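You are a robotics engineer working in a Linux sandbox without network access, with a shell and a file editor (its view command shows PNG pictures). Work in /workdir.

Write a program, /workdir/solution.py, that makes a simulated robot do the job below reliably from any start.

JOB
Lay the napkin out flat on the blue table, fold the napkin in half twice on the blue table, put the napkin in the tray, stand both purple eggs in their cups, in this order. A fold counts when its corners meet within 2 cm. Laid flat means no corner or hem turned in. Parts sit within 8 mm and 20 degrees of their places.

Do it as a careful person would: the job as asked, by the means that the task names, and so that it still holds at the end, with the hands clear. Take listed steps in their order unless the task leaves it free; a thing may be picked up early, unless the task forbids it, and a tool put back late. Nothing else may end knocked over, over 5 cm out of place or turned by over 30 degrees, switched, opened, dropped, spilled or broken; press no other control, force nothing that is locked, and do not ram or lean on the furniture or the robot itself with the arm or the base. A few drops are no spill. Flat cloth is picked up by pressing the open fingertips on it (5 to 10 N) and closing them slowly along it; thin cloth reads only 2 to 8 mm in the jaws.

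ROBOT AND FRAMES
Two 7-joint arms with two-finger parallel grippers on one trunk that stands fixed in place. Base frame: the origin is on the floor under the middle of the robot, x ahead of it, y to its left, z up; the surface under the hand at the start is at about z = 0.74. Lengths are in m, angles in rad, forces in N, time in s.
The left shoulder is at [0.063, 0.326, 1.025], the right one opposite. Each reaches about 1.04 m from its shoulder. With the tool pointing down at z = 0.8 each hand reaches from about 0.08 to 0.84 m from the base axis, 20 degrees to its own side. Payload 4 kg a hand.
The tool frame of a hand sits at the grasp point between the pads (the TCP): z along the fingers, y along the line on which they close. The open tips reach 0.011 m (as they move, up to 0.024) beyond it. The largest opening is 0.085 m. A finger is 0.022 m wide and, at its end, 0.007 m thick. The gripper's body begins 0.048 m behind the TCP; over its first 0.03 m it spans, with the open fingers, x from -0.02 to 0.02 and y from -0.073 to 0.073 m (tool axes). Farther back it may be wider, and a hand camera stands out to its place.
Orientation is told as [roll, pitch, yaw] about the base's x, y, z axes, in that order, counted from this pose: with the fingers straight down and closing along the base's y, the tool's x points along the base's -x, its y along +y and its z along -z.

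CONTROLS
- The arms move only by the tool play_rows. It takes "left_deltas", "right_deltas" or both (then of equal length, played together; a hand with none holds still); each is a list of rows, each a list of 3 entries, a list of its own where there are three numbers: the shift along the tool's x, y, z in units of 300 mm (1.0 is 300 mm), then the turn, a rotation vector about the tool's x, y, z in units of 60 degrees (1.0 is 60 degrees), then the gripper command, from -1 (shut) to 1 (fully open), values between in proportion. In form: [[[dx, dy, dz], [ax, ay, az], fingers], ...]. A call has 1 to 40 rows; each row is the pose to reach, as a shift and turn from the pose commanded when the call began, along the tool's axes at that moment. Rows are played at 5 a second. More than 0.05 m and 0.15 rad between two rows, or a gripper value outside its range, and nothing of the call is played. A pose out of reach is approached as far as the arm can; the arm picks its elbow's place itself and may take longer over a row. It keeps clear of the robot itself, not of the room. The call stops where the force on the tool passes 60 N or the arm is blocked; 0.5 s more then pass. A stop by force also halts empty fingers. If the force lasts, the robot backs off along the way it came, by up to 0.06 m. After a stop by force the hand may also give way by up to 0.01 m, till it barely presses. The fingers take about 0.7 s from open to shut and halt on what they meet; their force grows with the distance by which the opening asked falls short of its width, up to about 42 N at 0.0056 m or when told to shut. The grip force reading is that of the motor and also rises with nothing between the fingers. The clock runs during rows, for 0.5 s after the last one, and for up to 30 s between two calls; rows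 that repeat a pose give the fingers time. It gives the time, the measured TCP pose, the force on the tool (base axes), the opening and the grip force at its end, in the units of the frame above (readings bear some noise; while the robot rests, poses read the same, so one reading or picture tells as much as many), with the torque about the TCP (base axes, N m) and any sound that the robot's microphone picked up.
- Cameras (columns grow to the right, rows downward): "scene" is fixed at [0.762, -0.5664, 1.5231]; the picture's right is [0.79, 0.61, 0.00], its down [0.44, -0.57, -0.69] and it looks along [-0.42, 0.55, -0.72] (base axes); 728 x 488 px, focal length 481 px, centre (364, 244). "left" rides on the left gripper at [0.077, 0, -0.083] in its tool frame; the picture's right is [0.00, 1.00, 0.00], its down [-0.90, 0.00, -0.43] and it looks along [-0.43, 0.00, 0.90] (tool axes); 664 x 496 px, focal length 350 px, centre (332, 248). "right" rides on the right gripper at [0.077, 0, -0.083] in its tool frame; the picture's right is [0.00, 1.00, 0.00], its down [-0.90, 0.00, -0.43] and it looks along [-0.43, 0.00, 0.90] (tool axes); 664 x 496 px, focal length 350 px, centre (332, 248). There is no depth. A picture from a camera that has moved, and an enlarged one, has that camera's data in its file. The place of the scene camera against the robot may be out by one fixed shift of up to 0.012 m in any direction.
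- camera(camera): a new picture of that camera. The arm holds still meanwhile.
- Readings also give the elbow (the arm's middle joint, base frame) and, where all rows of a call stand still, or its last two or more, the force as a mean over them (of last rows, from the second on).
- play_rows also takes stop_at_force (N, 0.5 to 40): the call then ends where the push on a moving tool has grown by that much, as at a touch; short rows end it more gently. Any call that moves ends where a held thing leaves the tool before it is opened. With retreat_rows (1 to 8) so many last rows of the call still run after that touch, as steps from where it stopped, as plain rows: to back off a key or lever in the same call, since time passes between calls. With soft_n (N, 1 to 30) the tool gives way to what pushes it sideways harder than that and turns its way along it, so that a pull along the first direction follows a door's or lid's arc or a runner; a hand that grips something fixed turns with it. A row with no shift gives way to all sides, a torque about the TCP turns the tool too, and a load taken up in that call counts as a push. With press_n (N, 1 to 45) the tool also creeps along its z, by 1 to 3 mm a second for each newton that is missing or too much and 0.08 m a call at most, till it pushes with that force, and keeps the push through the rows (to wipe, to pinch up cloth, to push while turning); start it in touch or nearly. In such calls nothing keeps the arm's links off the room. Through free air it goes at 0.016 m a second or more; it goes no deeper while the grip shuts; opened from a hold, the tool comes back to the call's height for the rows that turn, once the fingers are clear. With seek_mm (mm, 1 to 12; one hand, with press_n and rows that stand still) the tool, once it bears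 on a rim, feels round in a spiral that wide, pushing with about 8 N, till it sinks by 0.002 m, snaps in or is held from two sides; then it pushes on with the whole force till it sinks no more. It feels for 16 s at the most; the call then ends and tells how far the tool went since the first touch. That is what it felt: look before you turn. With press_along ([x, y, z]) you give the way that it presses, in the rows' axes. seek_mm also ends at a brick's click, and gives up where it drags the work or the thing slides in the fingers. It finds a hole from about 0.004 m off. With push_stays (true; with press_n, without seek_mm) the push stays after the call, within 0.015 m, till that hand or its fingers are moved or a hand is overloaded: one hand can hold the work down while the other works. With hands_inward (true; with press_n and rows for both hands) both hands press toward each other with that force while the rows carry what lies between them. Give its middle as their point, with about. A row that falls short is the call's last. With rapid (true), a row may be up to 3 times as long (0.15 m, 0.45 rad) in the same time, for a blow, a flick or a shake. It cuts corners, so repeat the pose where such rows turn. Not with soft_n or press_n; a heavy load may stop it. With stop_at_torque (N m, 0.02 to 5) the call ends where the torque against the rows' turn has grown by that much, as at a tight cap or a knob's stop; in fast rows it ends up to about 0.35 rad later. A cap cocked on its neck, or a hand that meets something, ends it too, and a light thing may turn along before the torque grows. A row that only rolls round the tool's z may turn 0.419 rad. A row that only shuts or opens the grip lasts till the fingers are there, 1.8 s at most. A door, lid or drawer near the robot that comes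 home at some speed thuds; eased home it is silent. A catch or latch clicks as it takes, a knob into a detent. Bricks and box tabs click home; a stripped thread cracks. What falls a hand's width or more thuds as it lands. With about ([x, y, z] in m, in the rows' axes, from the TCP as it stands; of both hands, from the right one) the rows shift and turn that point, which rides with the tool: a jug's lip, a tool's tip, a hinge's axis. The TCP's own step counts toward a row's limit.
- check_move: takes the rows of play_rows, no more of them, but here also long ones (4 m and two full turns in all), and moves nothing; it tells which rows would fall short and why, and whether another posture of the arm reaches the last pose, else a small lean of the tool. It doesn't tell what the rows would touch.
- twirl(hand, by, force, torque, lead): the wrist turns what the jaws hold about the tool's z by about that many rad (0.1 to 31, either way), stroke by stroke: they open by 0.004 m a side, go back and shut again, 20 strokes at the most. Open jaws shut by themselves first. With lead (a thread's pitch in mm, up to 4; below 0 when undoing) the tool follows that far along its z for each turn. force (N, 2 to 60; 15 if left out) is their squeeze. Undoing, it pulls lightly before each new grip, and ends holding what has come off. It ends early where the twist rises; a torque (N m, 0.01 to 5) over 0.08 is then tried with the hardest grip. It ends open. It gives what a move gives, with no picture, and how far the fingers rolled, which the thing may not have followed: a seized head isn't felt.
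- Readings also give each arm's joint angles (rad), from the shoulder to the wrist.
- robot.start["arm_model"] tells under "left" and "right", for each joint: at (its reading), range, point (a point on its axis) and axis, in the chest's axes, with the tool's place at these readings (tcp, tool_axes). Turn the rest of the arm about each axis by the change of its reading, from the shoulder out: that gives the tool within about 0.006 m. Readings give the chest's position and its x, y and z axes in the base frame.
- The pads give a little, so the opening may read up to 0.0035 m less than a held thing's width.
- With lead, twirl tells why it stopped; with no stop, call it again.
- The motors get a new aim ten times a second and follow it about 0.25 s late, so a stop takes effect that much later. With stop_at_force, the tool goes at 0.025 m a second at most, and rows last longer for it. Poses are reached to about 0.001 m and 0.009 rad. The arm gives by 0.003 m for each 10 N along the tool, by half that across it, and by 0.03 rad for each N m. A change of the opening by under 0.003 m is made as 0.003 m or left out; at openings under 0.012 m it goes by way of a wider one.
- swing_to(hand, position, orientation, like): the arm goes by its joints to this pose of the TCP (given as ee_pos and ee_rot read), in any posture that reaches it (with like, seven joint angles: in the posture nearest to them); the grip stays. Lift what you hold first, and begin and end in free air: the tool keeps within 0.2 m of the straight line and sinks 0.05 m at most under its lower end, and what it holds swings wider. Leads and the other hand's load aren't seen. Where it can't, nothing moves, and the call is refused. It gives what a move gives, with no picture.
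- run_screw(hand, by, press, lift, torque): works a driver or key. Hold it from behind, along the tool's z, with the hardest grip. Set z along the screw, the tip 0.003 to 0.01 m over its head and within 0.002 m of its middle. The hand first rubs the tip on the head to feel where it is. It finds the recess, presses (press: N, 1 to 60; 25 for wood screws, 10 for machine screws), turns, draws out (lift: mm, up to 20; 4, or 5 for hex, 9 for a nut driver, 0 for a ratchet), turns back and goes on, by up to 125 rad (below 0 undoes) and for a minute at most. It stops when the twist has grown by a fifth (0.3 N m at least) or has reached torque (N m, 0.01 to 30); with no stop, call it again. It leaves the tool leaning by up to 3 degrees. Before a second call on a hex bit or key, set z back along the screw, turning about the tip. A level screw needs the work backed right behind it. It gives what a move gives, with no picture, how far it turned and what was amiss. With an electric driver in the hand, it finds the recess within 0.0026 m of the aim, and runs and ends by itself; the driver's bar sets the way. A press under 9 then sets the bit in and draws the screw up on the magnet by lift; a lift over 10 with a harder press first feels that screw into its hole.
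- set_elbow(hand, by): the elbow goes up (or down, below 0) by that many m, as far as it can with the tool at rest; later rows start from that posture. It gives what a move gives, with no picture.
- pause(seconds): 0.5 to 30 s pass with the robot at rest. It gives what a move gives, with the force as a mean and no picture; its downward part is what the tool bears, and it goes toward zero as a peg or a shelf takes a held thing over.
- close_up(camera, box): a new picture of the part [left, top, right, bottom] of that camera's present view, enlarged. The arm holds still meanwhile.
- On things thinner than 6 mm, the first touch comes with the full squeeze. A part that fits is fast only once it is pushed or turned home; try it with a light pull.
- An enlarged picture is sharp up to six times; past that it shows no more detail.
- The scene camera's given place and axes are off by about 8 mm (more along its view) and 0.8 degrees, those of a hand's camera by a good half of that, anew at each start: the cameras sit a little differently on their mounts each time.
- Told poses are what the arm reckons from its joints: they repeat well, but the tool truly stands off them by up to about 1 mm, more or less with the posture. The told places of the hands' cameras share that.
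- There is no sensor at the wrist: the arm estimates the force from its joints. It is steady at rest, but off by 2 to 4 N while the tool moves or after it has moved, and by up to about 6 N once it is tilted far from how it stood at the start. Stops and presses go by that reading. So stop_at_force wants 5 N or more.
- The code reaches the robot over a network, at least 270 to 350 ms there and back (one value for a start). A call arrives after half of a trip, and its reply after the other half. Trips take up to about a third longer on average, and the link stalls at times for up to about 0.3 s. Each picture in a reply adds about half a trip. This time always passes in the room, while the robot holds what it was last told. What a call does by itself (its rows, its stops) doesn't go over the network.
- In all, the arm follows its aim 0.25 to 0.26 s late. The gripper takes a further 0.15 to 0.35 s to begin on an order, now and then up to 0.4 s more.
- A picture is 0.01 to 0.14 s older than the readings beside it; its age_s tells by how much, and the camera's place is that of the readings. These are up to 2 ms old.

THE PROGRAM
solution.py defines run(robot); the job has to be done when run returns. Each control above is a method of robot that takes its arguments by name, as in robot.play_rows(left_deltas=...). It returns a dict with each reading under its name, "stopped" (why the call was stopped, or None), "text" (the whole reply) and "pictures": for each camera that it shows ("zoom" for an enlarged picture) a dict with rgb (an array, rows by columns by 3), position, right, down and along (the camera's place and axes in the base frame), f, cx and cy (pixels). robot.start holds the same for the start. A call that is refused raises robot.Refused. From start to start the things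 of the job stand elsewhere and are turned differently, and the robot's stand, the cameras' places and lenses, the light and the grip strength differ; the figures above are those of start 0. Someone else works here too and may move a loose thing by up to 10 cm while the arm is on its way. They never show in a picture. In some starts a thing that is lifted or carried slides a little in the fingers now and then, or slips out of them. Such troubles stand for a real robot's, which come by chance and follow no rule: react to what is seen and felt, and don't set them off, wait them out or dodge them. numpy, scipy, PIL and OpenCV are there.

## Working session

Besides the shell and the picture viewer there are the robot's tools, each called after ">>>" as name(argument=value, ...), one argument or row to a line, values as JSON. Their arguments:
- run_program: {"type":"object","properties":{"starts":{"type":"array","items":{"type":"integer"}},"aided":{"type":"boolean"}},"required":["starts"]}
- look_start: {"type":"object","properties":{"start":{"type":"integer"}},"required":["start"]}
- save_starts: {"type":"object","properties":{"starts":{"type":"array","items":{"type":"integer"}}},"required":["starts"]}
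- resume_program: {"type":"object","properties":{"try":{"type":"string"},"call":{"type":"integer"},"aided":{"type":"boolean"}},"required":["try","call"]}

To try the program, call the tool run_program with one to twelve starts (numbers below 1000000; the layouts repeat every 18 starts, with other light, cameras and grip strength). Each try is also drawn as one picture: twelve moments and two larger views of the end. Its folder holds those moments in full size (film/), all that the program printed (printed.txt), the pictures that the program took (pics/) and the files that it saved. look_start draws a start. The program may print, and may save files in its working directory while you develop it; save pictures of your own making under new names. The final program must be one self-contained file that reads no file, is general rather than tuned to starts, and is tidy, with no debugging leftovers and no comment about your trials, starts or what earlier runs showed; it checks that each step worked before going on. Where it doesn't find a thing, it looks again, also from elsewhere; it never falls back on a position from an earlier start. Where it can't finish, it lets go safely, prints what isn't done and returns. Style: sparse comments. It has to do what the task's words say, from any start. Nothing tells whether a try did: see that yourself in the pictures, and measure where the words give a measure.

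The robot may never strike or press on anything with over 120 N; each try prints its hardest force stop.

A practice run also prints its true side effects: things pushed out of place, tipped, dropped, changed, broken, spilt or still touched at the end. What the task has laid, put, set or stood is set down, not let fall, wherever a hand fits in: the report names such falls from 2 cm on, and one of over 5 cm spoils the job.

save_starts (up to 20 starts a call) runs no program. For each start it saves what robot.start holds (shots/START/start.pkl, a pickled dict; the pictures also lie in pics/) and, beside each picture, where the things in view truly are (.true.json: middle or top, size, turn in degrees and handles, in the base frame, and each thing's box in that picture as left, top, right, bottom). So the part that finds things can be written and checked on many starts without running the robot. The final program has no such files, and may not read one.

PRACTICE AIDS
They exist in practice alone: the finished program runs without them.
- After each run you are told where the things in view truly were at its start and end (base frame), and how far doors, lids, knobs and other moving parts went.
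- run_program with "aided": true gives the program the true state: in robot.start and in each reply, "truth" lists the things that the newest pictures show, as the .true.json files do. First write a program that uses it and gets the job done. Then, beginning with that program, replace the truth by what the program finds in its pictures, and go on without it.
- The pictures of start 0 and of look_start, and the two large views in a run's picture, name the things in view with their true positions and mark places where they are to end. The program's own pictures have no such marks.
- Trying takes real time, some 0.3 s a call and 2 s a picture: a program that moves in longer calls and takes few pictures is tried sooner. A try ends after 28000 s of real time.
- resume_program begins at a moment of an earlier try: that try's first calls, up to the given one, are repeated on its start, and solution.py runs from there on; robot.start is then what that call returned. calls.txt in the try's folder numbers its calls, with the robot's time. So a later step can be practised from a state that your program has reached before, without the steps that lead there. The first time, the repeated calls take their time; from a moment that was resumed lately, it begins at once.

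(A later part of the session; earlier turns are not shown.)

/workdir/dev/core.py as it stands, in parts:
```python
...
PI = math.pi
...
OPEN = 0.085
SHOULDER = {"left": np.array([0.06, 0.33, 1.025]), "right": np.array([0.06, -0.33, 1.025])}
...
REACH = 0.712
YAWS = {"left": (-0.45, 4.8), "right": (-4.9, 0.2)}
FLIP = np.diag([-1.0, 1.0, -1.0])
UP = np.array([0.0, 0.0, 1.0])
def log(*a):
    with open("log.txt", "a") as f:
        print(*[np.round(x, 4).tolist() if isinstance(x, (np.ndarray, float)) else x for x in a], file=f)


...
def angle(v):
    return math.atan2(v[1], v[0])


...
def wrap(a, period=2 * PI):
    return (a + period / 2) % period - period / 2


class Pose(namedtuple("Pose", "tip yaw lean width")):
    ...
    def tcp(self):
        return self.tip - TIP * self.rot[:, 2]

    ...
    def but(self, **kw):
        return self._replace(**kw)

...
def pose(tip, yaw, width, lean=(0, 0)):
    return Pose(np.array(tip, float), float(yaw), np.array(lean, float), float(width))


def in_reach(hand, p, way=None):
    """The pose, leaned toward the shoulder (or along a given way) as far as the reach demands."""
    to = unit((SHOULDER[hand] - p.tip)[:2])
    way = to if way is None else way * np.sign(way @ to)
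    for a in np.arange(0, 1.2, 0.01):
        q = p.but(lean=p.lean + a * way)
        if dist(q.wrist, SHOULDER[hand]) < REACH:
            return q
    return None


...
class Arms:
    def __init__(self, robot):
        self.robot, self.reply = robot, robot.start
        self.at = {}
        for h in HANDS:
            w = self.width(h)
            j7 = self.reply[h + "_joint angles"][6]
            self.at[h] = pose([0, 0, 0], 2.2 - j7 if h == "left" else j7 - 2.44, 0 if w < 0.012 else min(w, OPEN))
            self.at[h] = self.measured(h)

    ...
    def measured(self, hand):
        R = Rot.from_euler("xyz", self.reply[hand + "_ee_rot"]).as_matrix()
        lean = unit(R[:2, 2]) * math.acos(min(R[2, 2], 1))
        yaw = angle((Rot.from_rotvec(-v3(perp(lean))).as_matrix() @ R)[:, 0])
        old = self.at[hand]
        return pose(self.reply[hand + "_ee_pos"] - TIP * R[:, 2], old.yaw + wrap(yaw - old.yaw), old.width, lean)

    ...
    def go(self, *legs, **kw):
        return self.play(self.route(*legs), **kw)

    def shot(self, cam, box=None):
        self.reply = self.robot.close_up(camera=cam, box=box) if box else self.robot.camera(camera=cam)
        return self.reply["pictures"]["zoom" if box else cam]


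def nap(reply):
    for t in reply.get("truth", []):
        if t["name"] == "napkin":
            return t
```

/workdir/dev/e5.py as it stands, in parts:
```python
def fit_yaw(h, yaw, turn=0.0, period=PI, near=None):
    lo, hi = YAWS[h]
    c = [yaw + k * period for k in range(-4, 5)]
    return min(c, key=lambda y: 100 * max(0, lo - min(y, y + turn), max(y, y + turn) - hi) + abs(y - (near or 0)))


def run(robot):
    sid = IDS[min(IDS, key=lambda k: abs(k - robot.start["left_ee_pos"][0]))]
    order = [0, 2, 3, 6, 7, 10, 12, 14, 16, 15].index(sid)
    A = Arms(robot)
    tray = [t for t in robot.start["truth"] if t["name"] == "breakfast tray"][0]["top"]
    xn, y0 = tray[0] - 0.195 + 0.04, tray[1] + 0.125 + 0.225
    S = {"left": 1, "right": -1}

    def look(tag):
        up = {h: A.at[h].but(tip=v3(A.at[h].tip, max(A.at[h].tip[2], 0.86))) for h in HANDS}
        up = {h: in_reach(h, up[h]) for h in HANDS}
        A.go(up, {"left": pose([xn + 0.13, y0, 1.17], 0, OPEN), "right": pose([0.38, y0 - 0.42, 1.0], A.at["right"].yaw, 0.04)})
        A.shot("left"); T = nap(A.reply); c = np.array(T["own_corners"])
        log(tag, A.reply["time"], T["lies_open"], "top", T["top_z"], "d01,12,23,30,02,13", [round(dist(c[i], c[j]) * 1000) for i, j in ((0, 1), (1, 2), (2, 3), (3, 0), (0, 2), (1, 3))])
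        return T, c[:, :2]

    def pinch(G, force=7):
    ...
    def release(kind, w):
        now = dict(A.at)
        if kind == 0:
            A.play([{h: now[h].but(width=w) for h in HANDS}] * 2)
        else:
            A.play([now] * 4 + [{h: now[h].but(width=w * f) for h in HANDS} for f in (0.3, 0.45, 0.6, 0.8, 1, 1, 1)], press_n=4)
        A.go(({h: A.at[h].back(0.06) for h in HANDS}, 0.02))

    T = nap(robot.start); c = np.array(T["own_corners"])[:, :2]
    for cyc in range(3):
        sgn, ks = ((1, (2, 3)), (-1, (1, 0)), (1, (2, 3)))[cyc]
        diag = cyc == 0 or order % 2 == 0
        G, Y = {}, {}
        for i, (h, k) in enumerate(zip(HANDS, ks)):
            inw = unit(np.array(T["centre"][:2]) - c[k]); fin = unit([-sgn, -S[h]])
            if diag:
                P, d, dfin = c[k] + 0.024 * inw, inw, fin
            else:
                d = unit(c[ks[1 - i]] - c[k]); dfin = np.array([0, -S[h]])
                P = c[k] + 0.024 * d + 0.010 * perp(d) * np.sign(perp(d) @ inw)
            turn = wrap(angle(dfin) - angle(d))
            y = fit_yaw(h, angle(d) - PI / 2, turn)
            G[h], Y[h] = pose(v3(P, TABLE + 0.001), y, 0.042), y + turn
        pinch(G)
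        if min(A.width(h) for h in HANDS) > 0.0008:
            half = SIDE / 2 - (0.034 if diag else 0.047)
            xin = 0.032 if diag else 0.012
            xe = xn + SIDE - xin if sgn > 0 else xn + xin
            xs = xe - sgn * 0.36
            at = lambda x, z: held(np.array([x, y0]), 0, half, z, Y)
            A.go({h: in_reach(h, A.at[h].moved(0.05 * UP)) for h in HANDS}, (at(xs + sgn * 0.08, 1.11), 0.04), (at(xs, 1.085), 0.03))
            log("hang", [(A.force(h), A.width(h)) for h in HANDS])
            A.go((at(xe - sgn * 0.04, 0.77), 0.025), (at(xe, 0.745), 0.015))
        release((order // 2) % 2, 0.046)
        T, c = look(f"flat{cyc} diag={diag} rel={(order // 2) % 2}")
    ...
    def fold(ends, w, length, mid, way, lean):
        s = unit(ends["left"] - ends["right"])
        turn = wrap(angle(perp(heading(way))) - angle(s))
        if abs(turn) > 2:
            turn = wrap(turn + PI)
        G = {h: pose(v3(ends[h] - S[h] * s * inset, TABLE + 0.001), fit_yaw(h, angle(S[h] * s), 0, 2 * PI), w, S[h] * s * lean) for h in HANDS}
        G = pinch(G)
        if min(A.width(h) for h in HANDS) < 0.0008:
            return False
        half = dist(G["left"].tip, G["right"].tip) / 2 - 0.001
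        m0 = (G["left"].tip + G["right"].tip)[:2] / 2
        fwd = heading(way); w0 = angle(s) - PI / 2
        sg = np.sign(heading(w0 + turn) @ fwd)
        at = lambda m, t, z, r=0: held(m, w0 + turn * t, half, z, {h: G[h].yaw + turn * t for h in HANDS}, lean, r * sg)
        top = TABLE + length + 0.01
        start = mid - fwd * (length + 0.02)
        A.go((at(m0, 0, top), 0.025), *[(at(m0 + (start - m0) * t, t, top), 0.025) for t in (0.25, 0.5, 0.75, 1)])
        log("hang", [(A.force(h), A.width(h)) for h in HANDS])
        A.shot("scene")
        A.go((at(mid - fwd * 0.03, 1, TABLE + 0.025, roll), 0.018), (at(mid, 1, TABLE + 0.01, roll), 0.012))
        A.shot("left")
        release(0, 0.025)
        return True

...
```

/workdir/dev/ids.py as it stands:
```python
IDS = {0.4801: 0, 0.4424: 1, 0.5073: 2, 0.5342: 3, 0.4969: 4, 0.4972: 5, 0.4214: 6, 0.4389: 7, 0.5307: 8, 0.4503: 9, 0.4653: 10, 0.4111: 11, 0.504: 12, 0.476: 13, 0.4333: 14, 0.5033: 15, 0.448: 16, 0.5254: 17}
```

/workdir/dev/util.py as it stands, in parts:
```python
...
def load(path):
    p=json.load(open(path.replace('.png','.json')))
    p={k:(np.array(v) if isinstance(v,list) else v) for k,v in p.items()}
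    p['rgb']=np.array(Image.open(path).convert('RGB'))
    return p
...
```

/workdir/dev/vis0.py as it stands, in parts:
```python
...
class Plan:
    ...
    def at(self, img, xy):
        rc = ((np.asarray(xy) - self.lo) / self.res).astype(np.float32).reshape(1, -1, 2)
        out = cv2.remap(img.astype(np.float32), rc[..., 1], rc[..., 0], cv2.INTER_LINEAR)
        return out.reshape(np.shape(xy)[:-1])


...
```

>>> run_program(
  starts=[0,2,3,6,7,10,14,16],
  aided=true,
)

```text
start 0: the program crashed; ended at 34 s after 10 calls; force stops 0; side effects: none; picture: runs/006_start0/film.png
truly, at the start (base frame, m): napkin middle [0.569, 0.157, 0.756], its own corners [[0.532, 0.149, 0.741], [0.465, 0.186, 0.754], [0.565, 0.277, 0.741], [0.7, 0.075, 0.741]], 31% lying open; blue table top [0.597, 0.298, 0.74], turned 90.0 degrees; breakfast tray top [0.452, -0.18, 0.745], turned -90.0 degrees; purple egg middle [0.382, -0.395, 0.775], turned 90.0 degrees; purple egg middle [0.45, -0.395, 0.775], turned 90.0 degrees; tray middle [0.452, -0.18, 0.75], turned -90.0 degrees; double egg cup middle [0.575, -0.18, 0.76], turned 90.0 degrees; drying stand middle [0.416, -0.395, 0.747], turned 180.0 degrees; green iced cake middle [0.417, 0.5, 0.752], turned -175.0 degrees
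truly, at the end (base frame, m): napkin middle [0.485, 0.167, 0.742], its own corners [[0.303, -0.007, 0.742], [0.324, 0.346, 0.741], [0.631, 0.341, 0.741], [0.65, 0.0, 0.741]], 94% lying open; blue table top [0.597, 0.298, 0.74], turned 90.0 degrees; breakfast tray top [0.452, -0.18, 0.745], turned -90.0 degrees; purple egg middle [0.382, -0.395, 0.775], turned 90.0 degrees; purple egg middle [0.45, -0.395, 0.775], turned 90.0 degrees; tray middle [0.452, -0.18, 0.75], turned -90.0 degrees; drying stand middle [0.416, -0.395, 0.747], turned 180.0 degrees; double egg cup middle [0.575, -0.18, 0.76], turned 90.0 degrees
truly, parts that move: pink cake box right back ear turns from 90 (shut) to 0 (open) degrees: 0 at the start, 0 to 0 on the way, 0 at the end; pink cake box right side turns from 90 (shut) to 0 (open) degrees: 0 at the start, 0 to 0 on the way, 0 at the end; pink cake box right lid wing turns from 90 (shut) to 0 (open) degrees: 0 at the start, 0 to 0 on the way, 0 at the end; pink cake box right front ear turns from 90 (shut) to 0 (open) degrees: -0 at the start, -0 to -0 on the way, -0 at the end; pink cake box back wall turns from 90 (shut) to 0 (open) degrees: -0 at the start, -0 to -0 on the way, -0 at the end; pink cake box lid turns from 90 (shut) to 0 (open) degrees: -0 at the start, -0 to -0 on the way, -0 at the end; pink cake box lid flap turns from 90 (shut) to 0 (open) degrees: 0 at the start, 0 to 0 on the way, 0 at the end
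Traceback (most recent call last):
  File "solution.py", line 342, in run
    T, c = look(f"flat{cyc} diag={diag} rel={(order // 2) % 2}")
           ~~~~^^^^^^^^^^^^^^^^^^^^^^^^^^^^^^^^^^^^^^^^^^^^^^^^^
  File "solution.py", line 291, in look
    log(tag, A.reply["time"], T["lies_open"], "top", T["top_z"], "d01,12,23,30,02,13", [round(dist(c[i], c[j]) * 1000) for i, j in ((0, 1), (1, 2), (2, 3), (3, 0), (0, 2), (1, 3))])
             ~~~~~~~^^^^^^^^
KeyError: 'time'

start 2: the program crashed; ended at 34 s after 10 calls; force stops 0; side effects: none; picture: runs/006_start2/film.png
truly, at the start (base frame, m): napkin middle [0.42, 0.152, 0.759], its own corners [[0.364, 0.134, 0.741], [0.317, 0.146, 0.758], [0.375, 0.243, 0.741], [0.597, 0.137, 0.741]], 29% lying open; blue table top [0.547, 0.248, 0.74], turned 90.0 degrees; breakfast tray top [0.402, -0.23, 0.745], turned -90.0 degrees; purple egg middle [0.417, -0.407, 0.775], turned 88.0 degrees; purple egg middle [0.484, -0.41, 0.775], turned 88.0 degrees; double egg cup middle [0.525, -0.23, 0.76], turned 90.0 degrees; tray middle [0.402, -0.23, 0.75], turned -90.0 degrees; drying stand middle [0.451, -0.408, 0.747], turned 178.0 degrees; green iced cake middle [0.367, 0.45, 0.752], turned -175.0 degrees
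truly, at the end (base frame, m): napkin middle [0.456, 0.171, 0.753], its own corners [[0.364, 0.136, 0.741], [0.282, 0.225, 0.741], [0.613, 0.291, 0.743], [0.61, 0.156, 0.741]], 44% lying open; blue table top [0.547, 0.248, 0.74], turned 90.0 degrees; breakfast tray top [0.402, -0.23, 0.745], turned -90.0 degrees; purple egg middle [0.417, -0.407, 0.775], turned 88.0 degrees; purple egg middle [0.484, -0.41, 0.775], turned 88.0 degrees; tray middle [0.402, -0.23, 0.75], turned -90.0 degrees; drying stand middle [0.451, -0.408, 0.747], turned 178.0 degrees; double egg cup middle [0.525, -0.23, 0.76], turned 90.0 degrees
truly, parts that move: pink cake box right side turns from 90 (shut) to 0 (open) degrees: 0 at the start, 0 to 0 on the way, 0 at the end; pink cake box right back ear turns from 90 (shut) to 0 (open) degrees: 0 at the start, 0 to 0 on the way, 0 at the end; pink cake box right front ear turns from 90 (shut) to 0 (open) degrees: -0 at the start, -0 to -0 on the way, -0 at the end; pink cake box right lid wing turns from 90 (shut) to 0 (open) degrees: 0 at the start, 0 to 0 on the way, 0 at the end; pink cake box front wall turns from 90 (shut) to 0 (open) degrees: -0 at the start, -0 to -0 on the way, -0 at the end; pink cake box wall top turns from 90 (shut) to 0 (open) degrees: -0 at the start, -0 to -0 on the way, -0 at the end; pink cake box back wall turns from 90 (shut) to 0 (open) degrees: -0 at the start, -0 to -0 on the way, -0 at the end; pink cake box lid turns from 90 (shut) to 0 (open) degrees: -0 at the start, -0 to -0 on the way, -0 at the end
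Traceback (most recent call last):
  File "solution.py", line 342, in run
    T, c = look(f"flat{cyc} diag={diag} rel={(order // 2) % 2}")
           ~~~~^^^^^^^^^^^^^^^^^^^^^^^^^^^^^^^^^^^^^^^^^^^^^^^^^
  File "solution.py", line 291, in look
    log(tag, A.reply["time"], T["lies_open"], "top", T["top_z"], "d01,12,23,30,02,13", [round(dist(c[i], c[j]) * 1000) for i, j in ((0, 1), (1, 2), (2, 3), (3, 0), (0, 2), (1, 3))])
             ~~~~~~~^^^^^^^^
KeyError: 'time'

start 3: the program crashed; ended at 40 s after 10 calls; force stops 0; side effects: none; picture: runs/006_start3/film.png
truly, at the start (base frame, m): napkin middle [0.646, 0.212, 0.756], its own corners [[0.609, 0.199, 0.741], [0.552, 0.261, 0.751], [0.631, 0.321, 0.741], [0.769, 0.108, 0.742]], 32% lying open; blue table top [0.697, 0.348, 0.74], turned 90.0 degrees; breakfast tray top [0.552, -0.13, 0.745], turned -90.0 degrees; purple egg middle [0.442, -0.31, 0.761], turned -150.0 degrees; purple egg middle [0.77, -0.296, 0.761], turned 133.0 degrees; tray middle [0.552, -0.13, 0.75], turned -90.0 degrees; green iced cake middle [0.517, 0.55, 0.752], turned -175.0 degrees; drying stand middle [0.587, -0.315, 0.747], turned -180.0 degrees; double egg cup middle [0.675, -0.13, 0.76], turned 90.0 degrees; pink cake box right side middle [0.55, 0.642, 0.741], turned to 0.0 degrees (shut 90.0, open 0.0); pink cake box right front ear middle [0.46, 0.642, 0.741], turned to -0.0 degrees (shut 90.0, open 0.0); pink cake box right back ear middle [0.638, 0.642, 0.741], turned to 0.0 degrees (shut 90.0, open 0.0); pink cake box right lid wing middle [0.724, 0.652, 0.741], turned to 0.0 degrees (shut 90.0, open 0.0)
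truly, at the end (base frame, m): napkin middle [0.597, 0.236, 0.742], its own corners [[0.403, 0.088, 0.741], [0.458, 0.43, 0.741], [0.699, 0.388, 0.741], [0.739, 0.057, 0.741]], 85% lying open; blue table top [0.697, 0.348, 0.74], turned 90.0 degrees; breakfast tray top [0.552, -0.13, 0.745], turned -90.0 degrees; purple egg middle [0.442, -0.31, 0.761], turned -150.0 degrees; purple egg middle [0.77, -0.296, 0.761], turned 133.0 degrees; tray middle [0.552, -0.13, 0.75], turned -90.0 degrees; drying stand middle [0.587, -0.315, 0.747], turned -180.0 degrees; double egg cup middle [0.675, -0.13, 0.76], turned 90.0 degrees
truly, parts that move: pink cake box right side turns from 90 (shut) to 0 (open) degrees: 0 at the start, 0 to 0 on the way, 0 at the end; pink cake box right front ear turns from 90 (shut) to 0 (open) degrees: -0 at the start, -0 to -0 on the way, -0 at the end; pink cake box right back ear turns from 90 (shut) to 0 (open) degrees: 0 at the start, 0 to 0 on the way, 0 at the end; pink cake box right lid wing turns from 90 (shut) to 0 (open) degrees: 0 at the start, 0 to 0 on the way, 0 at the end; pink cake box lid turns from 90 (shut) to 0 (open) degrees: -0 at the start, -0 to -0 on the way, -0 at the end; pink cake box back wall turns from 90 (shut) to 0 (open) degrees: -0 at the start, -0 to -0 on the way, -0 at the end; pink cake box lid flap turns from 90 (shut) to 0 (open) degrees: 0 at the start, 0 to 0 on the way, 0 at the end
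Traceback (most recent call last):
  File "solution.py", line 342, in run
    T, c = look(f"flat{cyc} diag={diag} rel={(order // 2) % 2}")
           ~~~~^^^^^^^^^^^^^^^^^^^^^^^^^^^^^^^^^^^^^^^^^^^^^^^^^
  File "solution.py", line 291, in look
    log(tag, A.reply["time"], T["lies_open"], "top", T["top_z"], "d01,12,23,30,02,13", [round(dist(c[i], c[j]) * 1000) for i, j in ((0, 1), (1, 2), (2, 3), (3, 0), (0, 2), (1, 3))])
             ~~~~~~~^^^^^^^^
KeyError: 'time'

start 6: the program crashed; ended at 28 s after 8 calls; force stops 0; side effects: none; picture: runs/006_start6/film.png
truly, at the start (base frame, m): napkin middle [0.6, 0.177, 0.758], its own corners [[0.583, 0.143, 0.74], [0.505, 0.174, 0.763], [0.535, 0.305, 0.741], [0.743, 0.147, 0.741]], 31% lying open; blue table top [0.647, 0.248, 0.74], turned 90.0 degrees; breakfast tray top [0.502, -0.23, 0.745], turned -90.0 degrees; purple egg middle [0.56, -0.408, 0.775], turned 86.0 degrees; purple egg middle [0.426, -0.396, 0.761], turned 177.0 degrees; tray middle [0.502, -0.23, 0.75], turned -90.0 degrees; double egg cup middle [0.625, -0.23, 0.76], turned 90.0 degrees; drying stand middle [0.594, -0.41, 0.747], turned 176.0 degrees; green iced cake middle [0.467, 0.45, 0.752], turned -175.0 degrees
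truly, at the end (base frame, m): napkin middle [0.602, 0.18, 0.756], its own corners [[0.583, 0.143, 0.741], [0.506, 0.173, 0.762], [0.529, 0.304, 0.741], [0.743, 0.144, 0.741]], 34% lying open; blue table top [0.647, 0.248, 0.74], turned 90.0 degrees; breakfast tray top [0.502, -0.23, 0.745], turned -90.0 degrees; purple egg middle [0.56, -0.408, 0.775], turned 86.0 degrees; purple egg middle [0.426, -0.396, 0.761], turned 177.0 degrees; tray middle [0.502, -0.23, 0.75], turned -90.0 degrees; drying stand middle [0.594, -0.41, 0.747], turned 176.0 degrees; double egg cup middle [0.625, -0.23, 0.76], turned 90.0 degrees
truly, parts that move: pink cake box right side turns from 90 (shut) to 0 (open) degrees: 0 at the start, 0 to 0 on the way, 0 at the end; pink cake box right front ear turns from 90 (shut) to 0 (open) degrees: -0 at the start, -0 to -0 on the way, -0 at the end; pink cake box right back ear turns from 90 (shut) to 0 (open) degrees: 0 at the start, 0 to 0 on the way, 0 at the end; pink cake box right lid wing turns from 90 (shut) to 0 (open) degrees: 0 at the start, 0 to 0 on the way, 0 at the end; pink cake box back wall turns from 90 (shut) to 0 (open) degrees: -0 at the start, -0 to -0 on the way, -0 at the end; pink cake box lid turns from 90 (shut) to 0 (open) degrees: -0 at the start, -0 to -0 on the way, -0 at the end; pink cake box front wall turns from 90 (shut) to 0 (open) degrees: -0 at the start, -0 to -0 on the way, -0 at the end; pink cake box wall top turns from 90 (shut) to 0 (open) degrees: -0 at the start, -0 to -0 on the way, -0 at the end
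Traceback (most recent call last):
  File "solution.py", line 342, in run
    T, c = look(f"flat{cyc} diag={diag} rel={(order // 2) % 2}")
           ~~~~^^^^^^^^^^^^^^^^^^^^^^^^^^^^^^^^^^^^^^^^^^^^^^^^^
  File "solution.py", line 291, in look
    log(tag, A.reply["time"], T["lies_open"], "top", T["top_z"], "d01,12,23,30,02,13", [round(dist(c[i], c[j]) * 1000) for i, j in ((0, 1), (1, 2), (2, 3), (3, 0), (0, 2), (1, 3))])
             ~~~~~~~^^^^^^^^
KeyError: 'time'

start 7: the program crashed; ended at 37 s after 10 calls; force stops 0; side effects: none; picture: runs/006_start7/film.png
truly, at the start (base frame, m): napkin middle [0.612, 0.094, 0.756], its own corners [[0.587, 0.067, 0.741], [0.505, 0.114, 0.745], [0.572, 0.199, 0.743], [0.76, 0.044, 0.741]], 32% lying open; blue table top [0.647, 0.248, 0.74], turned 90.0 degrees; breakfast tray top [0.502, -0.23, 0.745], turned -90.0 degrees; purple egg middle [0.47, -0.421, 0.761], turned -141.0 degrees; purple egg middle [0.656, -0.428, 0.775], turned 85.0 degrees; tray middle [0.502, -0.23, 0.75], turned -90.0 degrees; double egg cup middle [0.625, -0.23, 0.76], turned 90.0 degrees; drying stand middle [0.622, -0.425, 0.747], turned 175.0 degrees
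truly, at the end (base frame, m): napkin middle [0.535, 0.117, 0.742], its own corners [[0.355, -0.057, 0.743], [0.374, 0.293, 0.741], [0.641, 0.269, 0.741], [0.693, -0.039, 0.741]], 92% lying open; blue table top [0.647, 0.248, 0.74], turned 90.0 degrees; breakfast tray top [0.502, -0.23, 0.745], turned -90.0 degrees; purple egg middle [0.47, -0.421, 0.761], turned -141.0 degrees; purple egg middle [0.656, -0.428, 0.775], turned 85.0 degrees; tray middle [0.502, -0.23, 0.75], turned -90.0 degrees; double egg cup middle [0.625, -0.23, 0.76], turned 90.0 degrees; drying stand middle [0.622, -0.425, 0.747], turned 175.0 degrees
truly, parts that move: pink cake box right side turns from 90 (shut) to 0 (open) degrees: 0 at the start, 0 to 0 on the way, 0 at the end; pink cake box right back ear turns from 90 (shut) to 0 (open) degrees: 0 at the start, 0 to 0 on the way, 0 at the end; pink cake box right lid wing turns from 90 (shut) to 0 (open) degrees: 0 at the start, 0 to 0 on the way, 0 at the end; pink cake box right front ear turns from 90 (shut) to 0 (open) degrees: -0 at the start, -0 to -0 on the way, -0 at the end; pink cake box lid turns from 90 (shut) to 0 (open) degrees: -0 at the start, -0 to -0 on the way, -0 at the end; pink cake box back wall turns from 90 (shut) to 0 (open) degrees: -0 at the start, -0 to -0 on the way, -0 at the end; pink cake box lid flap turns from 90 (shut) to 0 (open) degrees: 0 at the start, 0 to 0 on the way, 0 at the end
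Traceback (most recent call last):
  File "solution.py", line 342, in run
    T, c = look(f"flat{cyc} diag={diag} rel={(order // 2) % 2}")
           ~~~~^^^^^^^^^^^^^^^^^^^^^^^^^^^^^^^^^^^^^^^^^^^^^^^^^
  File "solution.py", line 291, in look
    log(tag, A.reply["time"], T["lies_open"], "top", T["top_z"], "d01,12,23,30,02,13", [round(dist(c[i], c[j]) * 1000) for i, j in ((0, 1), (1, 2), (2, 3), (3, 0), (0, 2), (1, 3))])
             ~~~~~~~^^^^^^^^
KeyError: 'time'

start 10: the program crashed; ended at 41 s after 10 calls; force stops 0; side effects: none; picture: runs/006_start10/film.png
truly, at the start (base frame, m): napkin middle [0.544, 0.262, 0.756], its own corners [[0.505, 0.252, 0.741], [0.444, 0.294, 0.748], [0.549, 0.364, 0.741], [0.69, 0.181, 0.743]], 33% lying open; blue table top [0.547, 0.348, 0.74], turned 90.0 degrees; breakfast tray top [0.402, -0.13, 0.745], turned -90.0 degrees; purple egg middle [0.353, -0.31, 0.775], turned 70.0 degrees; purple egg middle [0.65, -0.268, 0.761], turned 25.0 degrees; double egg cup middle [0.525, -0.13, 0.76], turned 90.0 degrees; tray middle [0.402, -0.13, 0.75], turned -90.0 degrees; drying stand middle [0.385, -0.322, 0.747], turned 160.0 degrees; green iced cake middle [0.367, 0.55, 0.752], turned -175.0 degrees
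truly, at the end (base frame, m): napkin middle [0.452, 0.247, 0.742], its own corners [[0.253, 0.104, 0.753], [0.322, 0.445, 0.741], [0.566, 0.358, 0.744], [0.581, 0.058, 0.741]], 90% lying open; blue table top [0.547, 0.348, 0.74], turned 90.0 degrees; breakfast tray top [0.402, -0.13, 0.745], turned -90.0 degrees; purple egg middle [0.353, -0.31, 0.775], turned 70.0 degrees; purple egg middle [0.65, -0.268, 0.761], turned 25.0 degrees; tray middle [0.402, -0.13, 0.75], turned -90.0 degrees; drying stand middle [0.385, -0.322, 0.747], turned 160.0 degrees; double egg cup middle [0.525, -0.13, 0.76], turned 90.0 degrees
truly, parts that move: pink cake box right back ear turns from 90 (shut) to 0 (open) degrees: 0 at the start, 0 to 0 on the way, 0 at the end; pink cake box right lid wing turns from 90 (shut) to 0 (open) degrees: 0 at the start, 0 to 0 on the way, 0 at the end; pink cake box right side turns from 90 (shut) to 0 (open) degrees: 0 at the start, 0 to 0 on the way, 0 at the end; pink cake box lid turns from 90 (shut) to 0 (open) degrees: -0 at the start, -0 to -0 on the way, -0 at the end; pink cake box back wall turns from 90 (shut) to 0 (open) degrees: -0 at the start, -0 to -0 on the way, -0 at the end; pink cake box lid flap turns from 90 (shut) to 0 (open) degrees: 0 at the start, 0 to 0 on the way, 0 at the end
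Traceback (most recent call last):
  File "solution.py", line 342, in run
    T, c = look(f"flat{cyc} diag={diag} rel={(order // 2) % 2}")
           ~~~~^^^^^^^^^^^^^^^^^^^^^^^^^^^^^^^^^^^^^^^^^^^^^^^^^
  File "solution.py", line 291, in look
    log(tag, A.reply["time"], T["lies_open"], "top", T["top_z"], "d01,12,23,30,02,13", [round(dist(c[i], c[j]) * 1000) for i, j in ((0, 1), (1, 2), (2, 3), (3, 0), (0, 2), (1, 3))])
             ~~~~~~~^^^^^^^^
KeyError: 'time'

start 14: the program crashed; ended at 35 s after 10 calls; force stops 0; side effects: none; picture: runs/006_start14/film.png
truly, at the start (base frame, m): napkin middle [0.544, 0.125, 0.756], its own corners [[0.512, 0.098, 0.747], [0.439, 0.131, 0.744], [0.541, 0.23, 0.741], [0.693, 0.072, 0.741]], 29% lying open; blue table top [0.547, 0.248, 0.74], turned 90.0 degrees; breakfast tray top [0.402, -0.23, 0.745], turned -90.0 degrees; purple egg middle [0.536, -0.415, 0.775], turned 86.0 degrees; purple egg middle [0.398, -0.406, 0.761], turned -51.0 degrees; double egg cup middle [0.525, -0.23, 0.76], turned 90.0 degrees; tray middle [0.402, -0.23, 0.75], turned -90.0 degrees; drying stand middle [0.57, -0.418, 0.747], turned 176.0 degrees; green iced cake middle [0.367, 0.45, 0.752], turned -175.0 degrees
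truly, at the end (base frame, m): napkin middle [0.437, 0.14, 0.742], its own corners [[0.254, -0.024, 0.751], [0.278, 0.322, 0.741], [0.608, 0.285, 0.743], [0.599, -0.04, 0.741]], 94% lying open; blue table top [0.547, 0.248, 0.74], turned 90.0 degrees; breakfast tray top [0.402, -0.23, 0.745], turned -90.0 degrees; purple egg middle [0.536, -0.415, 0.775], turned 86.0 degrees; purple egg middle [0.398, -0.406, 0.761], turned -51.0 degrees; tray middle [0.402, -0.23, 0.75], turned -90.0 degrees; double egg cup middle [0.525, -0.23, 0.76], turned 90.0 degrees; drying stand middle [0.57, -0.418, 0.747], turned 176.0 degrees
truly, parts that move: pink cake box right back ear turns from 90 (shut) to 0 (open) degrees: 0 at the start, 0 to 0 on the way, 0 at the end; pink cake box right side turns from 90 (shut) to 0 (open) degrees: 0 at the start, 0 to 0 on the way, 0 at the end; pink cake box right lid wing turns from 90 (shut) to 0 (open) degrees: 0 at the start, 0 to 0 on the way, 0 at the end; pink cake box right front ear turns from 90 (shut) to 0 (open) degrees: -0 at the start, -0 to -0 on the way, -0 at the end; pink cake box lid turns from 90 (shut) to 0 (open) degrees: -0 at the start, -0 to -0 on the way, -0 at the end; pink cake box lid flap turns from 90 (shut) to 0 (open) degrees: 0 at the start, 0 to 0 on the way, 0 at the end
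Traceback (most recent call last):
  File "solution.py", line 342, in run
    T, c = look(f"flat{cyc} diag={diag} rel={(order // 2) % 2}")
           ~~~~^^^^^^^^^^^^^^^^^^^^^^^^^^^^^^^^^^^^^^^^^^^^^^^^^
  File "solution.py", line 291, in look
    log(tag, A.reply["time"], T["lies_open"], "top", T["top_z"], "d01,12,23,30,02,13", [round(dist(c[i], c[j]) * 1000) for i, j in ((0, 1), (1, 2), (2, 3), (3, 0), (0, 2), (1, 3))])
             ~~~~~~~^^^^^^^^
KeyError: 'time'

start 16: the program crashed; ended at 36 s after 10 calls; force stops 0; side effects: none; picture: runs/006_start16/film.png
truly, at the start (base frame, m): napkin middle [0.508, 0.108, 0.756], its own corners [[0.49, 0.077, 0.74], [0.428, 0.056, 0.745], [0.402, 0.193, 0.741], [0.671, 0.116, 0.742]], 36% lying open; blue table top [0.547, 0.198, 0.74], turned 90.0 degrees; breakfast tray top [0.402, -0.28, 0.745], turned -90.0 degrees; purple egg middle [0.355, -0.54, 0.761], turned -165.0 degrees; purple egg middle [0.527, -0.501, 0.775], turned 89.0 degrees; double egg cup middle [0.525, -0.28, 0.76], turned 90.0 degrees; tray middle [0.402, -0.28, 0.75], turned -90.0 degrees; drying stand middle [0.493, -0.5, 0.747], turned 179.0 degrees; green iced cake middle [0.367, 0.4, 0.752], turned -175.0 degrees
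truly, at the end (base frame, m): napkin middle [0.431, 0.067, 0.742], its own corners [[0.247, -0.101, 0.742], [0.274, 0.252, 0.741], [0.587, 0.233, 0.741], [0.586, -0.098, 0.741]], 93% lying open; blue table top [0.547, 0.198, 0.74], turned 90.0 degrees; breakfast tray top [0.402, -0.28, 0.745], turned -90.0 degrees; purple egg middle [0.355, -0.54, 0.761], turned -165.0 degrees; purple egg middle [0.527, -0.501, 0.775], turned 89.0 degrees; tray middle [0.402, -0.28, 0.75], turned -90.0 degrees; double egg cup middle [0.525, -0.28, 0.76], turned 90.0 degrees; drying stand middle [0.493, -0.5, 0.747], turned 179.0 degrees
truly, parts that move: pink cake box right side turns from 90 (shut) to 0 (open) degrees: 0 at the start, 0 to 0 on the way, 0 at the end; pink cake box right back ear turns from 90 (shut) to 0 (open) degrees: 0 at the start, 0 to 0 on the way, 0 at the end; pink cake box right front ear turns from 90 (shut) to 0 (open) degrees: -0 at the start, -0 to -0 on the way, -0 at the end; pink cake box right lid wing turns from 90 (shut) to 0 (open) degrees: 0 at the start, 0 to 0 on the way, 0 at the end; pink cake box back wall turns from 90 (shut) to 0 (open) degrees: -0 at the start, -0 to -0 on the way, -0 at the end; pink cake box front wall turns from 90 (shut) to 0 (open) degrees: -0 at the start, -0 to -0 on the way, -0 at the end; pink cake box wall top turns from 90 (shut) to 0 (open) degrees: -0 at the start, -0 to -0 on the way, -0 at the end; pink cake box lid turns from 90 (shut) to 0 (open) degrees: -0 at the start, -0 to -0 on the way, -0 at the end
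Traceback (most recent call last):
  File "solution.py", line 342, in run
    T, c = look(f"flat{cyc} diag={diag} rel={(order // 2) % 2}")
           ~~~~^^^^^^^^^^^^^^^^^^^^^^^^^^^^^^^^^^^^^^^^^^^^^^^^^
  File "solution.py", line 291, in look
    log(tag, A.reply["time"], T["lies_open"], "top", T["top_z"], "d01,12,23,30,02,13", [round(dist(c[i], c[j]) * 1000) for i, j in ((0, 1), (1, 2), (2, 3), (3, 0), (0, 2), (1, 3))])
             ~~~~~~~^^^^^^^^
KeyError: 'time'
```

```bash
cd /workdir; for s in 0 2 3 6 7 10 14 16; do echo == $s; grep -v hang runs/006_start$s/log.txt | sed -E 's/np.float64//g; s/out of reach, approached as far as the arm can//; s/d01,12,23,30,02,13//' | cut -c1-140; done
```

```text
== 0
pinch [((0.7421), [-0.01, -0.0], 3.18, 0.0016), ((0.7436), [-0.07, -0.11], -2.14, 0.0016)]
== 2
pinch [((0.7418), [0.0, 0.0], 3.6, 0.002), ((0.7423), [-0.0, -0.0], -1.65, 0.0072)]
   ! 19.9 stopped in row 5 (right hand): the held thing left the tool; the commanded pose is now the measured one
== 3
pinch [((0.7431), [-0.01, 0.0], 3.28, 0.0021), ((0.7443), [-0.24, -0.29], -2.27, 0.0021)]
== 6
pinch [((0.7404), [-0.01, 0.01], 3.61, 0.0), ((0.7459), [-0.1, -0.46], -1.78, 0.002)]
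== 7
pinch [((0.742), [-0.01, 0.0], 3.51, 0.0016), ((0.7443), [-0.1, -0.28], -1.89, 0.0021)]
== 10
pinch [((0.7415), [-0.0, 0.0], 3.09, 0.0032), ((0.7446), [-0.15, -0.27], -2.08, 0.0019)]
== 14
pinch [((0.7418), [-0.01, -0.0], 3.17, 0.002), ((0.7414), [-0.04, -0.1], -1.91, 0.002)]
== 16
pinch [((0.7418), [-0.01, 0.0], 4.04, 0.0017), ((0.7427), [0.0, -0.15], -1.53, 0.002)]
```

```bash
cd /workdir/dev && python3 - <<'EOF'
s=open('core.py').read()
s=s.replace('''YAWS = {"left": (-0.45, 4.8), "right": (-4.9, 0.2)}
''','''YAWS = {"left": (0.3, 5.4), "right": (0.9, 6.0)}
POSTURE = {"left": [0.0, 0.45, -0.5, 1.45, 0.2, 1.35, -0.4], "right": [-0.1, 0.45, -0.5, 1.45, 0.2, 1.35, -0.4]}
''')
s=s.replace('''            j7 = self.reply[h + "_joint angles"][6]
            self.at[h] = pose([0, 0, 0], 2.2 - j7 if h == "left" else j7 - 2.44, 0 if w < 0.012 else min(w, OPEN))
''','''            j7 = self.reply[h + "_joint angles"][6]
            self.at[h] = pose([0, 0, 0], PI - j7 if h == "left" else PI + j7, 0 if w < 0.012 else min(w, OPEN))
''')
s=s.replace('''        self.reply = self.robot.close_up(camera=cam, box=box) if box else self.robot.camera(camera=cam)
        return self.reply["pictures"]["zoom" if box else cam]
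''','''        reply = self.robot.close_up(camera=cam, box=box) if box else self.robot.camera(camera=cam)
        self.seen = reply  #D
        return reply["pictures"]["zoom" if box else cam]

    def swing(self, hand, p):
        rpy = Rot.from_matrix(p.rot @ FLIP).as_euler("xyz")
        try:
            self.reply = self.robot.swing_to(hand=hand, position=p.tcp.tolist(), orientation=rpy.tolist(), like=POSTURE[hand])
        except self.robot.Refused as e:
            log("refused", hand, str(e))  #D
            return self.go({hand: p})
        self.at[hand] = p.but(width=self.at[hand].width)
        self.at[hand] = self.measured(hand)
        log("swing", hand, self.reply["time"], self.reply[hand + "_joint angles"], self.reply["stopped"])  #D
''')
s=s.replace('''def in_reach(''','''def fit_yaw(hand, tip, yaw, turn=0.0, period=PI):
    """Of the equal yaws, the one that leaves the wrist most room for the turn to come."""
    mid = angle(np.asarray(tip)[:2] - SHOULDER[hand][:2]) + sum(YAWS[hand]) / 2 - turn / 2
    return mid + wrap(yaw - mid, period)


def in_reach(''')
open('core.py','w').write(s)
e=open('e5.py').read()
e=e[e.index('def run(robot)'):].replace('def run(robot)','def main(robot)')
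e=e.replace('T = nap(A.reply)','T = nap(A.seen)')
e=e.replace('pose([xn + 0.13, y0, 1.17], 0, OPEN), "right": pose([0.38, y0 - 0.42, 1.0], A.at["right"].yaw, 0.04)','pose([xn + 0.06, y0, 1.12], PI, OPEN, (-0.35, 0)), "right": pose([0.42, y0 - 0.40, 1.0], A.at["right"].yaw, 0.04)')
e=e.replace('fit_yaw(h, angle(d) - PI / 2, turn)','fit_yaw(h, P, angle(d) - PI / 2, turn)')
e=e.replace('fit_yaw(h, angle(S[h] * s), 0, 2 * PI)','fit_yaw(h, ends[h], angle(S[h] * s), 0, 2 * PI)')
e=e.replace('c[k] + 0.024 * inw','c[k] + 0.028 * inw').replace('(0.034 if diag','(0.037 if diag').replace('0.032 if diag','0.035 if diag')
e=e.replace('''    T = nap(robot.start); c =''','''    A.swing("right", pose([0.45, -0.28, 1.02], PI, OPEN))
    A.swing("left", pose([0.45, 0.22, 1.02], PI, OPEN))
    T = nap(robot.start); c =''')
e=e.replace('''    for cyc in range(3):
        sgn, ks = ((1, (2, 3)), (-1, (1, 0)), (1, (2, 3)))[cyc]
''','''    for cyc in range(4):
        sgn, ks = (-1, (1, 0)) if cyc and T["lies_open"] > 0.7 and sgn == 1 else (1, (2, 3))
''')
open('e5.py','w').write(e)
open('tail.py','w').write('''

def run(robot):
    import traceback
    try:
        main(robot)
    except Exception:
        log("CRASH", traceback.format_exc())
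''')
EOF
cat > mock.py <<'EOF'
import pickle, json, sys, os, runpy, numpy as np, math
from scipy.spatial.transform import Rotation as Rot
F=np.diag([-1.,1,-1])
class Robot:
    class Refused(Exception): pass
    def __init__(s,n):
        s.start=pickle.load(open(f'/workdir/shots/{n}/start.pkl','rb'))
        s.truth=sum((json.load(open(f'/workdir/shots/{n}/pics/000_{c}.true.json'))['things'] for c in ('scene','right')),[])
        s.start['truth']=s.truth; s.r=dict(s.start); s.n=0
    def play_rows(s,**k):
        for h in ('left','right'):
            rows=k.get(h+'_deltas')
            if not rows: continue
            assert len(rows)<=40
            R=Rot.from_euler('xyz',s.r[h+'_ee_rot']).as_matrix()@F; p=np.array(s.r[h+'_ee_pos']); q0,Q0=p,R
            for d,a,g in rows:
                q=p+R@np.array(d)*0.3; Q=R@Rot.from_rotvec(np.array(a)*math.pi/3).as_matrix()
                assert np.linalg.norm(q-q0)<0.05 and Rot.from_matrix(Q0.T@Q).magnitude()<0.15
                q0,Q0=q,Q
            s.r[h+'_ee_pos']=q.tolist(); s.r[h+'_ee_rot']=Rot.from_matrix(Q@F).as_euler('xyz').tolist(); s.r[h+'_gripper_width']=max(0.002,(g+1)/2*0.085)
        s.r['time']+=len(rows or k['left_deltas'])*0.2+0.9
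        return dict(s.r)
    def swing_to(s,hand,position,orientation,like=None):
        s.r[hand+'_ee_pos']=position; s.r[hand+'_ee_rot']=orientation; return dict(s.r)
    def camera(s,camera):
        T=[t for t in s.truth if t['name']=='napkin'][0]; s.n+=1
        T.update(own_corners=[[.3,0,.74],[.3,.35,.74],[.65,.35,.74],[.65,0,.74]],lies_open=0.95,centre=[.475,.175,.74])
        return dict(pictures={camera:s.start['pictures'][camera]},truth=s.truth)
    def close_up(s,camera,box): return dict(pictures={'zoom':s.start['pictures'][camera]},truth=s.truth)
os.chdir('/tmp'); open('log.txt','w')
runpy.run_path('/workdir/solution.py')['run'](Robot(int(sys.argv[1])))
print(open('log.txt').read()[-int(sys.argv[2]):])
EOF
cat core.py ids.py vis0.py e5.py tail.py > ../solution.py; python3 mock.py 0 700
```

```text
p.float64(0.746), [-0.0, -0.0], 5.5, 0.002)]
hang [(array([0., 0., 0.]), 0.002), (array([0., 0., 0.]), 0.002)]
flat1 diag=True rel=0 45.0 0.95 top 0.798 d01,12,23,30,02,13 [350, 350, 350, 350, 495, 495]
pinch [(np.float64(0.746), [-0.0, -0.0], 1.57, 0.002), (np.float64(0.746), [-0.0, -0.0], 4.71, 0.002)]
hang [(array([0., 0., 0.]), 0.002), (array([0., 0., 0.]), 0.002)]
fold1 roll=0.0 67.3 0.95 top 0.798 d01,12,23,30,02,13 [350, 350, 350, 350, 495, 495]
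pinch [(np.float64(0.746), [-0.0, 0.0], 0.0, 0.002), (np.float64(0.746), [-0.0, -0.0], 3.14, 0.002)]
hang [(array([0., 0., 0.]), 0.002), (array([0., 0., 0.]), 0.002)]
fold2 94.5 0.95 top 0.798 d01,12,23,30,02,13 [350, 350, 350, 350, 495, 495]
```

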